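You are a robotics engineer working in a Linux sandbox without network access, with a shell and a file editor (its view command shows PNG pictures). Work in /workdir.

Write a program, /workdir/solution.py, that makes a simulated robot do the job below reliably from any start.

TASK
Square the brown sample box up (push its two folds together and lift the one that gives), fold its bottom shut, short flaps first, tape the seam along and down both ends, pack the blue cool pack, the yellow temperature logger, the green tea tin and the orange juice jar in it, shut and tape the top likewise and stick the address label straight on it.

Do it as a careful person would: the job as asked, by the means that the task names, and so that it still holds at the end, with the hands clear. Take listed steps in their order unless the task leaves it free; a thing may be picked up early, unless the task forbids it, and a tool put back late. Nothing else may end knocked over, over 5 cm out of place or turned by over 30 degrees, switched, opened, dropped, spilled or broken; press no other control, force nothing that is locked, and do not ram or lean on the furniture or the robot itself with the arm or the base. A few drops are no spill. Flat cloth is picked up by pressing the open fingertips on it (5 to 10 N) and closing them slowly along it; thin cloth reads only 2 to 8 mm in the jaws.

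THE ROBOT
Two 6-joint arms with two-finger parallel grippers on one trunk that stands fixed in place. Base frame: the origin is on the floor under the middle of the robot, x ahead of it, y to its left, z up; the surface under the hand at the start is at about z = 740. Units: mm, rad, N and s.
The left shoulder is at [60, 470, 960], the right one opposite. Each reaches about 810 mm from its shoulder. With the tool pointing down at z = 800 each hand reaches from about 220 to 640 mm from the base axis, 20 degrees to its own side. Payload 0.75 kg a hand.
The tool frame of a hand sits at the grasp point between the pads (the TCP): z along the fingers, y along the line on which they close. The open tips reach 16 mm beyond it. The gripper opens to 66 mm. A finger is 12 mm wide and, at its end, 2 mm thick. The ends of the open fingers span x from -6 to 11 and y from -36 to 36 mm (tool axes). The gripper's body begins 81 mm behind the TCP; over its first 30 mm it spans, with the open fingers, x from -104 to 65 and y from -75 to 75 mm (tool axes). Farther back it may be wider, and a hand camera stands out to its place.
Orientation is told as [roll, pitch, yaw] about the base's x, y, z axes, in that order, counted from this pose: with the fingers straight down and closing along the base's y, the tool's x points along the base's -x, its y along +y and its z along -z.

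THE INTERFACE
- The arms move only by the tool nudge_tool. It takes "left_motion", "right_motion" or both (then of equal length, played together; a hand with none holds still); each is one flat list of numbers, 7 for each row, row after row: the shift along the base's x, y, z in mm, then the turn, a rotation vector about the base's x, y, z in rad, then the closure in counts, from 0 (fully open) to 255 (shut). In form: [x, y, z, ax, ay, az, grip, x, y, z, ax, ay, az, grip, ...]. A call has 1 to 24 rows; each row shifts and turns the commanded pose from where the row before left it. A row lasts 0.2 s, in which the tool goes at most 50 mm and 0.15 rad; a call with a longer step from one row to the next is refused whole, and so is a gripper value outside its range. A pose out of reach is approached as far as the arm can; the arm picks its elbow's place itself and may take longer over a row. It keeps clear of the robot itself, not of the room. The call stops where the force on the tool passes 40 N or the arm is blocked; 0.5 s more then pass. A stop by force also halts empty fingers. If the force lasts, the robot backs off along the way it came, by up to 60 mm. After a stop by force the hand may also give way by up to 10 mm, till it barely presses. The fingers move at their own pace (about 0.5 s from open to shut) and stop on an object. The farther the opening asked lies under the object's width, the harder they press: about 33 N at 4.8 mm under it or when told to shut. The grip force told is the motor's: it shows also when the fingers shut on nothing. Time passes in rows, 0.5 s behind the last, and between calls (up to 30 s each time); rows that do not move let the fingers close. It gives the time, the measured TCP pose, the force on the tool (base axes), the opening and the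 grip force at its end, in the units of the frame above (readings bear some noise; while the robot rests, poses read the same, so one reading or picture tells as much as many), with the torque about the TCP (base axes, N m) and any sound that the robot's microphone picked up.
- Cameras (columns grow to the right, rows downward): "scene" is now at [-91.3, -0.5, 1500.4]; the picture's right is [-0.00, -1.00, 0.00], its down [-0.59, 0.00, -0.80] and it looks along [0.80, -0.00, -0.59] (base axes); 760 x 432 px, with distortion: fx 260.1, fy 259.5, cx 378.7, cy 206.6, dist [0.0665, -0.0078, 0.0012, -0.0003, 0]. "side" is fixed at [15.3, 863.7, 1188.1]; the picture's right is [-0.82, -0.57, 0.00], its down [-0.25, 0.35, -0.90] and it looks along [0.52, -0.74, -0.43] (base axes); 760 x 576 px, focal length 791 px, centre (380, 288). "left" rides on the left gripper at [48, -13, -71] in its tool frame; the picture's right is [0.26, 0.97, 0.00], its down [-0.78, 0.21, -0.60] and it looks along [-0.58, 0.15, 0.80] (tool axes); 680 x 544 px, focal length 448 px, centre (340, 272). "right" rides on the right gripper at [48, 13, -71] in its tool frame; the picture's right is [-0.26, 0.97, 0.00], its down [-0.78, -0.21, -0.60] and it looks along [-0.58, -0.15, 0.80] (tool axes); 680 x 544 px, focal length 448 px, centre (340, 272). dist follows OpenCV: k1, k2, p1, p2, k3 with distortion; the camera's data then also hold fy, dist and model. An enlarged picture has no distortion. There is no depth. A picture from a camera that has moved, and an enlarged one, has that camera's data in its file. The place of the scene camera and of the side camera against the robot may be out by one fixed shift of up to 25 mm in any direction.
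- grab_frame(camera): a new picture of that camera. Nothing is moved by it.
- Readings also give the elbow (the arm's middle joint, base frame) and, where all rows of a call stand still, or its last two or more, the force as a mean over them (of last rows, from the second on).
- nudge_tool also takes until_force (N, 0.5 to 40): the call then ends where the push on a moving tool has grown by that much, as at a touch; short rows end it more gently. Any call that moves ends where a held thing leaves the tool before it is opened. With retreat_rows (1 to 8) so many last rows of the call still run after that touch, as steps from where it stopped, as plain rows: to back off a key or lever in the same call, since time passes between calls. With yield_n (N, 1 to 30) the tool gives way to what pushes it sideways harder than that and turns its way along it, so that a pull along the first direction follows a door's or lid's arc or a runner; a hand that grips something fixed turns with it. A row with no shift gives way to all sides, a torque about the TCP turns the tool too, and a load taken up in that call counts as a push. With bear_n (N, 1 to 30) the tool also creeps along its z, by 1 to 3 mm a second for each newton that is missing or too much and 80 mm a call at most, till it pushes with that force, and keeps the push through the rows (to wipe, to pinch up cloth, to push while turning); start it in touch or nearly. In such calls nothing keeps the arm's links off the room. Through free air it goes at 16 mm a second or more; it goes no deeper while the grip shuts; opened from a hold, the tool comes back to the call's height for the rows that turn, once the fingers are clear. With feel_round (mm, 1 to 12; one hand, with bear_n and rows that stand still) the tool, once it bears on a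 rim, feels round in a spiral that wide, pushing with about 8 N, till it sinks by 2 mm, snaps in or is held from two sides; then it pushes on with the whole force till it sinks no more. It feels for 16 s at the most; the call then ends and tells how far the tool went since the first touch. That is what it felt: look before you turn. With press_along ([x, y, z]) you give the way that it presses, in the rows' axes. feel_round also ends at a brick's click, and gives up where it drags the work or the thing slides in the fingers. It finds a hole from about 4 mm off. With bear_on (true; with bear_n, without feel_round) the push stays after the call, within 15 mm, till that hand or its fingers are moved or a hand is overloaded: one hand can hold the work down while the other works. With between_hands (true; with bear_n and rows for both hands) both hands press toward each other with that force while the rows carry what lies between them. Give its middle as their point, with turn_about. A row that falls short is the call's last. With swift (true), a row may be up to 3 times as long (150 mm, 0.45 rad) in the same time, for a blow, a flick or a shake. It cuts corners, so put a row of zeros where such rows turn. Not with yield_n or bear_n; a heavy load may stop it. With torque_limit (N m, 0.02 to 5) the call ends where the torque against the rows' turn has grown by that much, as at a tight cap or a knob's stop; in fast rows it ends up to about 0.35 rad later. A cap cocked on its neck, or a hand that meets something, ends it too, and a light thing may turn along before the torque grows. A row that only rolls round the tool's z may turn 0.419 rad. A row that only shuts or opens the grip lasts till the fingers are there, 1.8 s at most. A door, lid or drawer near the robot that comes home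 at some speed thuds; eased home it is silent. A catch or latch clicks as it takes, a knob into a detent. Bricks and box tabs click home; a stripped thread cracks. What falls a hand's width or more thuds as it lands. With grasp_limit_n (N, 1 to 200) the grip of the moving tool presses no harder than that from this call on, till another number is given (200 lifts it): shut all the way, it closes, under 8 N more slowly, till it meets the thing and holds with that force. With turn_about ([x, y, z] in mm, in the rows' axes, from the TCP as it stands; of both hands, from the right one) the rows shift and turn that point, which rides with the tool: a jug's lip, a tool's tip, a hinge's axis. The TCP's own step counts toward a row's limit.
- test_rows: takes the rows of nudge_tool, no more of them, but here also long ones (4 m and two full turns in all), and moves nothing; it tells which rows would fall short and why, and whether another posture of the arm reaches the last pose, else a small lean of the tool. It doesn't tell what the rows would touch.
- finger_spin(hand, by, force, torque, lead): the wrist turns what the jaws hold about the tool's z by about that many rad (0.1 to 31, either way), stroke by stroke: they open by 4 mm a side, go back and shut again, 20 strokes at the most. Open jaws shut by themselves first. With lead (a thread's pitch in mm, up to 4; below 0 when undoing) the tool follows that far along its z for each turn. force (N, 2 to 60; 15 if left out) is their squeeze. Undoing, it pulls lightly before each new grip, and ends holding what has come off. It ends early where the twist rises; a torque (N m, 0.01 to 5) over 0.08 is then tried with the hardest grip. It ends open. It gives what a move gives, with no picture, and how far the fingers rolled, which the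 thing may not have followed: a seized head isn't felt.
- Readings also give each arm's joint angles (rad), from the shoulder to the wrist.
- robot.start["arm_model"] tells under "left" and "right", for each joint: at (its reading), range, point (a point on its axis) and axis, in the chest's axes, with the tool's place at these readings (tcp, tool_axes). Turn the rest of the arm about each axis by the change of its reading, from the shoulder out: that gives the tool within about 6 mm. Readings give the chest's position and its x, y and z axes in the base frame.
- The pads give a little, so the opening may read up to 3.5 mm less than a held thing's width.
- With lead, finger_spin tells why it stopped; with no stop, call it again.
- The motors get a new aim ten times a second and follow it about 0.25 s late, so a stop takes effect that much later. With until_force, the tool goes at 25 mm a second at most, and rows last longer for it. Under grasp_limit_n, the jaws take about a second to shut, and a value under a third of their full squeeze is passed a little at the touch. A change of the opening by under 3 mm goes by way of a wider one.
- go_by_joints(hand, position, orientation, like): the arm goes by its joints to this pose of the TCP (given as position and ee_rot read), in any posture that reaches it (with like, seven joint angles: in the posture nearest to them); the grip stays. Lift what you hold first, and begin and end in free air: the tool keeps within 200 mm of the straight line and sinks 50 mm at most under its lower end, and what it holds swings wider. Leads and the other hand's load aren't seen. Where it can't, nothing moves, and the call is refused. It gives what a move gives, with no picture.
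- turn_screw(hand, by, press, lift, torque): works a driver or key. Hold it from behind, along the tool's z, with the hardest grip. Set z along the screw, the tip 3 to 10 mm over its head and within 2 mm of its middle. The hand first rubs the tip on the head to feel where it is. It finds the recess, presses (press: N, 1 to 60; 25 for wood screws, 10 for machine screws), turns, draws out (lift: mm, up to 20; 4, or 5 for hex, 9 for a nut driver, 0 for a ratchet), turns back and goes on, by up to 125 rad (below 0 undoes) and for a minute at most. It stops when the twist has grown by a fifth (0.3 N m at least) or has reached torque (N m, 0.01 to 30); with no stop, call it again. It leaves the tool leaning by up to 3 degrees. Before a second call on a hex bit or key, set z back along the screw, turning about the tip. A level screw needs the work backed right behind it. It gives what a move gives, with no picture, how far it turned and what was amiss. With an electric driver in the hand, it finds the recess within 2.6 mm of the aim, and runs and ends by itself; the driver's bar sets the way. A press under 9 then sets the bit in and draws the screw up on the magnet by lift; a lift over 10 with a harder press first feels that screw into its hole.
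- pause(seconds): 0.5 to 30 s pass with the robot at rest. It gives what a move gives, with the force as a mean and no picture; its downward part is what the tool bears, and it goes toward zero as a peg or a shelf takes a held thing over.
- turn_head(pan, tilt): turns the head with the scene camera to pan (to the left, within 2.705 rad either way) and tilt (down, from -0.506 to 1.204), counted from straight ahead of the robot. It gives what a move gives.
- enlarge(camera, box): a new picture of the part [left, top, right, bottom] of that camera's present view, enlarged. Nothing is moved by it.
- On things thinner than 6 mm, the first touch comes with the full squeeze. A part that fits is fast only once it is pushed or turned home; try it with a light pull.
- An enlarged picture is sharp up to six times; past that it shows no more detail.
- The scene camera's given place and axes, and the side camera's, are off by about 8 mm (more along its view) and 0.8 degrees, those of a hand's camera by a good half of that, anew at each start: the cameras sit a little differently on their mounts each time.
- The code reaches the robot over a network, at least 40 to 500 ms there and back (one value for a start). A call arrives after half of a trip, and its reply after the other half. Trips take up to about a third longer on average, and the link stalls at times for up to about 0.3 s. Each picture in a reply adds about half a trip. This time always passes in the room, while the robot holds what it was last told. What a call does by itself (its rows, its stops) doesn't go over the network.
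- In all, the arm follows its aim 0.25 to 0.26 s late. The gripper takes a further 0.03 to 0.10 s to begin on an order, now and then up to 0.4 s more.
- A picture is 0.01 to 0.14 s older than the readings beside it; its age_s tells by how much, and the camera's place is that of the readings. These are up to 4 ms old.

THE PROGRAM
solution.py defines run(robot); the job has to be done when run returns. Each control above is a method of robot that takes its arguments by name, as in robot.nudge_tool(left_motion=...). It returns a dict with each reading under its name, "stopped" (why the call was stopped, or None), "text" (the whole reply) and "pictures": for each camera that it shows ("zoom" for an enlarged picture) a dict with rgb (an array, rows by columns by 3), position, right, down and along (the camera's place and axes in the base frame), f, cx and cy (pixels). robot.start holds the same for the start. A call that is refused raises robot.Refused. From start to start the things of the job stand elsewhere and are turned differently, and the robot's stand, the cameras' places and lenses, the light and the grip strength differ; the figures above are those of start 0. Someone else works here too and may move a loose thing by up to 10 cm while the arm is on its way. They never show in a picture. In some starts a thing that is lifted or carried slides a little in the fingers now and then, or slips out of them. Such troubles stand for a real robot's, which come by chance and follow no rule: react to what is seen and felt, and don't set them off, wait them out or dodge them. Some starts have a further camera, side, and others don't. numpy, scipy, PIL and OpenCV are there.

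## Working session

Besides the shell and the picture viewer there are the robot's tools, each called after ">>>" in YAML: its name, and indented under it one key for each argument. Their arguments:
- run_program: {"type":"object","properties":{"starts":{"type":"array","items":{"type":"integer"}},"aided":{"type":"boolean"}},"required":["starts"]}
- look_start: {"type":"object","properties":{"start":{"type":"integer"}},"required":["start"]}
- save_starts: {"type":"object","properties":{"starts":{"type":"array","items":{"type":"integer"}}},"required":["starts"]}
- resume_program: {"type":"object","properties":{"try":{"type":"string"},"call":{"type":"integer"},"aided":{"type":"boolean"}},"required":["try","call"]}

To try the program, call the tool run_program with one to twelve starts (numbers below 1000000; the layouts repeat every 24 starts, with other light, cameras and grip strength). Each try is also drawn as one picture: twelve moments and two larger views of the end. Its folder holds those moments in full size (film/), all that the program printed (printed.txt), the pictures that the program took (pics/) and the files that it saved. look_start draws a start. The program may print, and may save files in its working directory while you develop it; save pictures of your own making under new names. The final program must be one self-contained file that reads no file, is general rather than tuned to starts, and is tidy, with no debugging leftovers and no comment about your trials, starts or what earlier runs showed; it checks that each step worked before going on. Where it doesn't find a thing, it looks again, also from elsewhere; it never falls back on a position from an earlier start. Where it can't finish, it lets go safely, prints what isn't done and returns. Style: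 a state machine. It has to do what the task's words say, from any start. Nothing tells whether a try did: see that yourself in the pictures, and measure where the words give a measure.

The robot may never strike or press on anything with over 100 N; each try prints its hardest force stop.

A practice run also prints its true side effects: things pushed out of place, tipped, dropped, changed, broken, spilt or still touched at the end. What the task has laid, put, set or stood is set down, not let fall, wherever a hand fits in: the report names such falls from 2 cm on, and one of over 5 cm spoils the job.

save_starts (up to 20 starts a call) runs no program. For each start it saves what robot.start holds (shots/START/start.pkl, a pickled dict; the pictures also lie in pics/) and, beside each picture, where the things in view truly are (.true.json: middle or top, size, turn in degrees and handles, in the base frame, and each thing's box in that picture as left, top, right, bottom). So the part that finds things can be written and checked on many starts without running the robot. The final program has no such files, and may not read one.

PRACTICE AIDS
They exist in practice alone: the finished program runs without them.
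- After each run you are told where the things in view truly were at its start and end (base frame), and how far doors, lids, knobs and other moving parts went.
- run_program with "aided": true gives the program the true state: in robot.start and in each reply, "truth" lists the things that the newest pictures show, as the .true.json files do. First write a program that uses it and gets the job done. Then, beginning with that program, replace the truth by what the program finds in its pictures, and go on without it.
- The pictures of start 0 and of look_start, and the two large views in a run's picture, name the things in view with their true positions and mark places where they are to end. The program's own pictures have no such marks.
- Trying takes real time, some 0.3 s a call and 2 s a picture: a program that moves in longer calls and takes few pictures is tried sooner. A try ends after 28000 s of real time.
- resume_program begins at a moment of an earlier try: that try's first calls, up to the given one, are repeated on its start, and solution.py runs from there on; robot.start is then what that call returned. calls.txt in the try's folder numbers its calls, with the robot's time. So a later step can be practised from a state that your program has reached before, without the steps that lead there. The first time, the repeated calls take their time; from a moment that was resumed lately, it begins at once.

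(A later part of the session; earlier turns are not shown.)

```bash
cd /workdir && cat src/30_vision.py src/40_calibrate.py
```

```text
# ---------------------------------------------------------------- pictures

def camera_pose(picture):
    axes = np.column_stack([picture["right"], picture["down"], picture["along"]])
    return pose(picture["position"], Rotation.from_matrix(axes).as_matrix())


class View:
    """A picture, free of distortion, with the pose of its camera."""

    def __init__(self, picture, gains=(1, 1, 1)):
        self.pose = camera_pose(picture)
        self.focal = vec(picture["f"], picture.get("fy", picture["f"]))
        self.centre = vec(picture["cx"], picture["cy"]) - 0.5
        self.rgb = np.uint8(np.clip(picture["rgb"] * vec(*gains) + 0.5, 0, 255))
        if picture.get("dist") is not None:
            lens = np.array([[self.focal[0], 0, self.centre[0]], [0, self.focal[1], self.centre[1]], [0, 0, 1]])
            self.rgb = cv2.undistort(self.rgb, lens, np.array(picture["dist"], float))
        self.joints = self.told = None
        self.masks = {}
        self.hidden = self.shaded = np.zeros(self.rgb.shape[:2], bool)      # by the robot, by other things

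    @property
    def eye(self):
        return self.pose[:3, 3]

    def pixels(self, seen):
        """Pixels of points given in the camera's axes."""
        return seen[..., :2] / np.maximum(seen[..., 2:], 1.0) * self.focal + self.centre

    def project(self, points):
        return self.pixels(place(inverse(self.pose), points))

    def rays(self, pixels):
        flat = (np.asarray(pixels, float) - self.centre) / self.focal
        return np.concatenate([flat, np.ones_like(flat[..., :1])], -1) @ self.pose[:3, :3].T

    def at_height(self, pixels, z):
        rays = self.rays(pixels)
        return self.eye + rays * (z - self.eye[2]) / rays[..., 2:]

    def plan(self, frame, half_x, half_y, cell, image=None):
        """The x-y plane of `frame` redrawn to scale: rows run along its x, columns along its y."""
        xs, ys = np.meshgrid(np.arange(-half_x, half_x + cell / 2, cell), np.arange(-half_y, half_y + cell / 2, cell),
                             indexing="ij")
        pixels = self.project(place(frame, np.dstack([xs, ys, 0 * xs]))).astype(np.float32)
        return cv2.remap(self.rgb if image is None else image, pixels[..., 0], pixels[..., 1], cv2.INTER_LINEAR)


def sample(image, pixels, outside=0.0):
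    return ndimage.map_coordinates(image, [pixels[..., 1], pixels[..., 0]], order=1, cval=outside, output=float)


def paint(image, pixels, value):
    """Fills the convex hull of these pixels; gives the numbers of its corners."""
    order = cv2.convexHull(np.float32(pixels), returnPoints=False)[:, 0]
    cv2.fillConvexPoly(image, np.int32(np.clip(pixels[order], -9000, 9000).round()), value)
    return order


def finger_mask(arm, view, margin):
    """Where the fingers are in a picture of their own hand's camera."""
    mask = np.zeros(view.rgb.shape[:2], np.uint8)
    for corners in arm.fingers():
        paint(mask, view.pixels(place(inverse(arm.mount), corners)), 1)
    return cv2.dilate(mask, np.ones((2 * margin + 1,) * 2, np.uint8))


def robot_mask(arms, view):
    """Where the robot itself is in a picture from its head."""
    mask = np.zeros(view.rgb.shape[:2], np.uint8)
    paint(mask, view.project([(x, y, 840) for x in (0, 192) for y in (-700, 700)]), 1)
    for arm in arms:
        for corners in arm.fingers():
            paint(mask, view.project(place(arm.now, corners)), 1)
        for *centre, radius in np.delete(arm.balls(arm.joints), len(HAND_BALLS) + np.arange(len(arm.load_balls)), axis=0):
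            rim = [centre + (radius + 5) * view.pose[:3, :2] @ (cos(a), sin(a)) for a in range(0, 360, 30)]
            paint(mask, view.project(rim), 1)
    return cv2.dilate(mask, np.ones((5, 5), np.uint8))


def hsv(rgb):
    """Hue in degrees from -60 to 300, saturation and value from 0 to 1."""
    hue, saturation, value = cv2.split(cv2.cvtColor(rgb.astype(np.float32) / 255, cv2.COLOR_RGB2HSV))
    return (hue + 60) % 360 - 60, saturation, value


def white_balance(rgb):
    """The gains that make the table and the robot grey."""
    _, saturation, value = hsv(rgb)
    grey = np.median([(70, 70, 70), *rgb[(saturation < 0.3) & (value > 0.12) & (value < 0.6)][::20]], axis=0)
    return grey.mean() / grey


def warmth(rgb):
    """High on card, low on the table and on the fingers."""
    smooth = cv2.GaussianBlur(rgb.astype(np.float32), (0, 0), 0.8)
    return smooth[..., 0] - 0.6 * smooth[..., 2]


def card_mask(rgb):
    hue, saturation, value = hsv(cv2.GaussianBlur(rgb, (0, 0), 0.8))
    return (hue > 14) & (hue < 46) & (saturation > 0.28) & (saturation < 0.72) & (value > 0.3)


class Edges:
    """Points along straight edges; each edge is (start, end, direction toward its darker side)."""

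    def __init__(self, edges, spacing):
        points, along, outward, index = [], [], [], []
        for i, (start, end, dark) in enumerate(edges):
            count = max(2, int(np.linalg.norm(np.subtract(end, start)) / spacing))
            points.append(np.linspace(start, end, count))
            along += [unit(np.subtract(end, start))] * count
            outward += [dark] * count
            index += [i] * count
        self.points, self.along = np.vstack(points), np.array(along)
        self.outward, self.index = np.array(outward, float), np.array(index)

    def search(self, view, seen_from, image, reach, hidden=None, contrast=14.0):
        """Looks across the edges, placed in the camera's axes by `seen_from`, for the steepest fall of `image`."""
        pixels = view.pixels(place(seen_from, self.points))
        tangent = view.pixels(place(seen_from, self.points + self.along)) - pixels
        normal = tangent[:, ::-1] * (1, -1) / (np.linalg.norm(tangent, axis=1, keepdims=True) + 1e-9)
        outward = view.pixels(place(seen_from, self.points + self.outward)) - pixels
        normal *= np.sign((outward * normal).sum(1, keepdims=True))
        offsets = np.arange(-reach - 1, reach + 1.01, 0.5)
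        lines = pixels[:, None] + normal[:, None] * offsets[:, None]
        values = sample(image, lines, np.nan)
        if hidden is not None:
            values[sample(hidden, lines) > 0] = np.nan
        fall = np.nan_to_num(values[:, :-4] - values[:, 4:])
        peak = fall.max(1, keepdims=True)
        near = np.abs(np.arange(fall.shape[1]) - fall.argmax(1)[:, None]) < 4
        weight = np.maximum(fall - 0.6 * peak, 0) * near + 1e-9
        found = pixels + normal * ((weight * offsets[2:-2]).sum(1) / weight.sum(1))[:, None]
        good = peak[:, 0] > contrast
        return Match(view, self.points[good], found[good], normal[good])


class Match:
    """Model points, and the edges that were found for them in a picture."""

    def __init__(self, view, points, found, normal):
        self.view, self.points, self.found, self.normal = view, points, found, normal

    def misses(self, seen_from):
        return ((self.view.pixels(place(seen_from, self.points)) - self.found) * self.normal).sum(1)


def robust_fit(misses, start, spread, scale, prior=None, rounds=4):
    """Least squares that discounts misses beyond `scale` and holds the values within `spread` of `prior`."""
    values, spread = np.array(start, float), np.asarray(spread, float)
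    prior = np.zeros(len(values)) if prior is None else prior
    for _ in range(rounds):
        miss = misses(values)
        slopes = np.column_stack([(misses(values + d) - miss) * 1e3 for d in np.diag(spread * 1e-3)])
        change = np.zeros(len(values))
        for _ in range(4):
            weight = 1 / (scale ** 2 + (miss + slopes @ change) ** 2)
            change = -np.linalg.solve(slopes.T @ (slopes * weight[:, None]) + np.eye(len(values)) * 9,
                                      slopes.T @ (miss * weight) + (values - prior) / spread * 9)
        values += change * spread
    return values
# ---------------------------------------------------------------- calibration on the flat box

LENGTH, WIDTH, HEIGHT, FLAP, CARD = 240.0, 170.0, 101.0, 86.8, 3.2
HALF_FLAT = (LENGTH + WIDTH) / 2
HALF_TUBE = HEIGHT / 2 + FLAP


def flat_box_edges(slots):
    """The outline of the flat box; its frame lies on the table under its middle, y along it."""
    edges = [((-48, HALF_FLAT, 7.5), (48, HALF_FLAT, 7.5), Y), ((-48, -HALF_FLAT, 13.5), (48, -HALF_FLAT, 13.5), -Y)]
    slot = HALF_FLAT - WIDTH
    for s in (1, -1):
        edges += [((s * HALF_TUBE, slot - 5, 13.5), (s * HALF_TUBE, 5 - HALF_FLAT, 13.5), s * X),
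                  ((s * HALF_TUBE, slot + 5, 3.2), (s * HALF_TUBE, HALF_FLAT - 6, 3.2), s * X),
                  ((s * 54, 3 - HALF_FLAT, 13.5), (s * 135, 3 - HALF_FLAT, 13.5), -Y),
                  ((s * 54, HALF_FLAT - 3, 7.5), (s * 131, HALF_FLAT - 3, 7.5), Y)]
        if slots:
            edges += [((s * 54, slot + 3 * k, 13.5), (s * 131, slot + 3 * k, 13.5), -k * Y) for k in (1, -1)]
    return Edges(edges, 4.0)


def fingertip_edges(width):
    edges = []
    for s in (1, -1):
        y = s * (width / 2 - 0.1)
        edges += [((0.5, y, 16), (7.5, y, 16), Z), ((9.6, y, 14), (20.1, y, -14), -s * Y)]
    return Edges(edges, 0.7)


def table_view(rig):
    return rig.head_view([(x, y, TABLE) for x in (230, 800) for y in (-680, 680)])


def spot_flat_box(view):
    """The flat box as the best-filled rectangle of card; gives its frame, or None."""
    cell, middle = 4.0, vec(450, 0)
    card = card_mask(view.plan(on_table(*middle, 0, 11), 440, 700, cell)).astype(np.float32)
    xs, ys = np.meshgrid(*[np.arange(-68, 69) * cell] * 2, indexing="ij")
    best = (0.0, None)
    for yaw in range(-60, 61, 3):
        beyond = np.maximum(np.abs(xs * cos(yaw) + ys * sin(yaw)) - HALF_TUBE,
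                            np.abs(ys * cos(yaw) - xs * sin(yaw)) - HALF_FLAT)
        shape = (beyond < 0) - 2.0 * ((beyond >= 0) & (beyond < 16))
        score = cv2.filter2D(card, -1, shape / (beyond < 0).sum(), borderType=cv2.BORDER_CONSTANT)
        if score.max() > best[0]:
            at = middle + vec(*np.unravel_index(score.argmax(), score.shape)) * cell - (440, 700)
            best = (score.max(), on_table(*at, yaw))
    return best[1] if best[0] > 0.65 else None


def match_flat_box(view, seen_from, reaches, hidden=None):
    """Fits the flat box in one picture; gives the edges found, or None if they do not agree."""
    image, centre, change = warmth(view.rgb), pose(seen_from[:3, 3]), np.zeros(6)

    def moved(values):
        return centre @ twist(values) @ inverse(centre) @ seen_from

    for reach in reaches:
        match = flat_box_edges(reach < 12).search(view, moved(change), image, reach, hidden)
        change = robust_fit(lambda v: match.misses(moved(v)), change, [40] * 3 + [5] * 3, max(reach / 5, 0.5), rounds=2)
    close = np.abs(match.misses(moved(change))) < 1.0
    return match if close.sum() > 130 and close.mean() > 0.6 else None


def calibration_poses(arm, flat, count):
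    """Hand poses, as unlike one another as may be, from which its camera sees the flat box."""
    candidates = []
    for roll, pitch, yaw, distance in itertools.product((-10, 15, 35, 55), (-25, 0, 30), range(-120, 101, 40), (310, 400)):
        T = turn(X, -arm.sign * roll) @ turn(Y, pitch) @ turn(Z, -arm.sign * yaw) @ DOWN
        camera = T @ arm.mount
        T[:3, 3] = flat[:3, 3] - distance * camera[:3, 2] - camera[:3, 3]
        wrist, q = place(T, -HAND * Z), arm.joints_for(T)
        if (camera[2, 2] < -0.62 and T[2, 3] > 890 and 280 < T[0, 3] < 560 and 270 < wrist[0] < 560
                and room(q) > 0.12 and q[4] > 0.45):
            candidates.append((q, T))
    if len(candidates) < count:
        raise Trouble("the box lies too far from the %s arm" % arm.side)
    joints = np.array([q for q, _ in candidates]) * (2, 1.5, 1, 1.5, 1.5, 0.7)
    chosen = [int(np.abs(joints - np.median(joints, axis=0)).sum(1).argmin())]
    while len(chosen) < count:
        chosen.append(int(np.linalg.norm(joints[:, None] - joints[chosen], axis=2).min(1).argmax()))
    return [candidates[i][1] for i in sorted(chosen, key=lambda i: joints[i, 5])]


def rest_pose(arm):
    return shift(300, arm.sign * 490, 1070) @ DOWN


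def calibrate(rig, flat):
    """Finds how the arms' readings and the cameras are off; gives the flat box's true frame."""
    corners = place(flat, [(x, y, 0) for x in (-190, 190) for y in (-260, 260)])
    head = rig.head_view(corners)
    shots = []
    for arm, other in ((rig.right, rig.left), (rig.left, rig.right)):
        for T in calibration_poses(arm, flat, 9):
            rig.swing({arm: T})
            shots.append((arm, rig.hand_view(arm)))
        rig.swing({arm: rest_pose(arm)})
    after = rig.head_view(corners)
    if (card_mask(head.rgb) & ~card_mask(after.rgb)).sum() > 0.025 * card_mask(head.rgb).sum():
        raise Trouble("the box was moved while I measured it")
    return adjust(rig, flat, head, shots)


def adjust(rig, flat, head, shots):
    """One fit of the box's place, the head camera and both arms to all the pictures."""
    arm_spread = [1, 0.6, 0.6, 2.5, 2.5, 4] + [5, 5, 3, 0.4, 0.4] + [7, 7, 7, 0.5, 0.5, 0.5]
    spread = [40, 40, 5] + [8, 8, 12, 0.8, 0.8, 0.8] + arm_spread * 2
    values = np.zeros(len(spread))

    def seen_from(v):
        box = flat @ shift(v[0], v[1], 0) @ turn(Z, v[2])
        rig.head_error = head.told @ twist(v[3:9]) @ inverse(head.told)
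        rig.left.set_errors(v[9:26])
        rig.right.set_errors(v[26:43])
        cameras = [rig.head_error @ head.told] + [arm.corrected(view.told, view.joints) @ arm.mount for arm, view in shots]
        return [inverse(camera) @ box for camera in cameras] + [inverse(arm.mount) for arm in rig.arms]

    def misses(v):
        return np.concatenate([match.misses(T) for match, T in zip(matches, seen_from(v)) if match])

    for reaches, margin, tip_reach in (((60, 40, 20, 10, 5, 3), 0, 0), ((20, 10, 5, 3), 25, 30), ((4, 2), 12, 6)):
        guesses = seen_from(values)
        matches = [match_flat_box(head, guesses[0], [r for r in reaches if r < 30])]
        matches += [match_flat_box(view, T, reaches, finger_mask(arm, view, margin) if margin else dark_parts(shots, arm))
                    for (arm, view), T in zip(shots, guesses[1:])]
        found = [sum(bool(match) and owner is arm for match, (owner, _) in zip(matches[1:], shots)) for arm in rig.arms]
        if not matches[0] or min(found) < 4:
            raise Trouble("I cannot make out the flat box's outline")
        for arm in rig.arms:
            views = [view for owner, view in shots if owner is arm]
            typical = np.mean([warmth(view.rgb) for view in views], axis=0)
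            matches.append(tip_reach and fingertip_edges(arm.width).search(views[0], inverse(arm.mount), typical, tip_reach))
        for scale in (20, 5, 1) if reaches[0] > 10 else (1,):
            values = robust_fit(misses, values, spread, scale, rounds=2)
    if np.median(np.abs(misses(values))) > 1.5:
        raise Trouble("the pictures of the flat box do not agree")
    return flat @ shift(values[0], values[1], 0) @ turn(Z, values[2])


def dark_parts(shots, arm):
    """What never shows card in a hand's pictures: its own fingers."""
    card = np.any([card_mask(view.rgb) for owner, view in shots if owner is arm], axis=0)
    return ndimage.binary_dilation(~card, iterations=5).astype(np.uint8)
```

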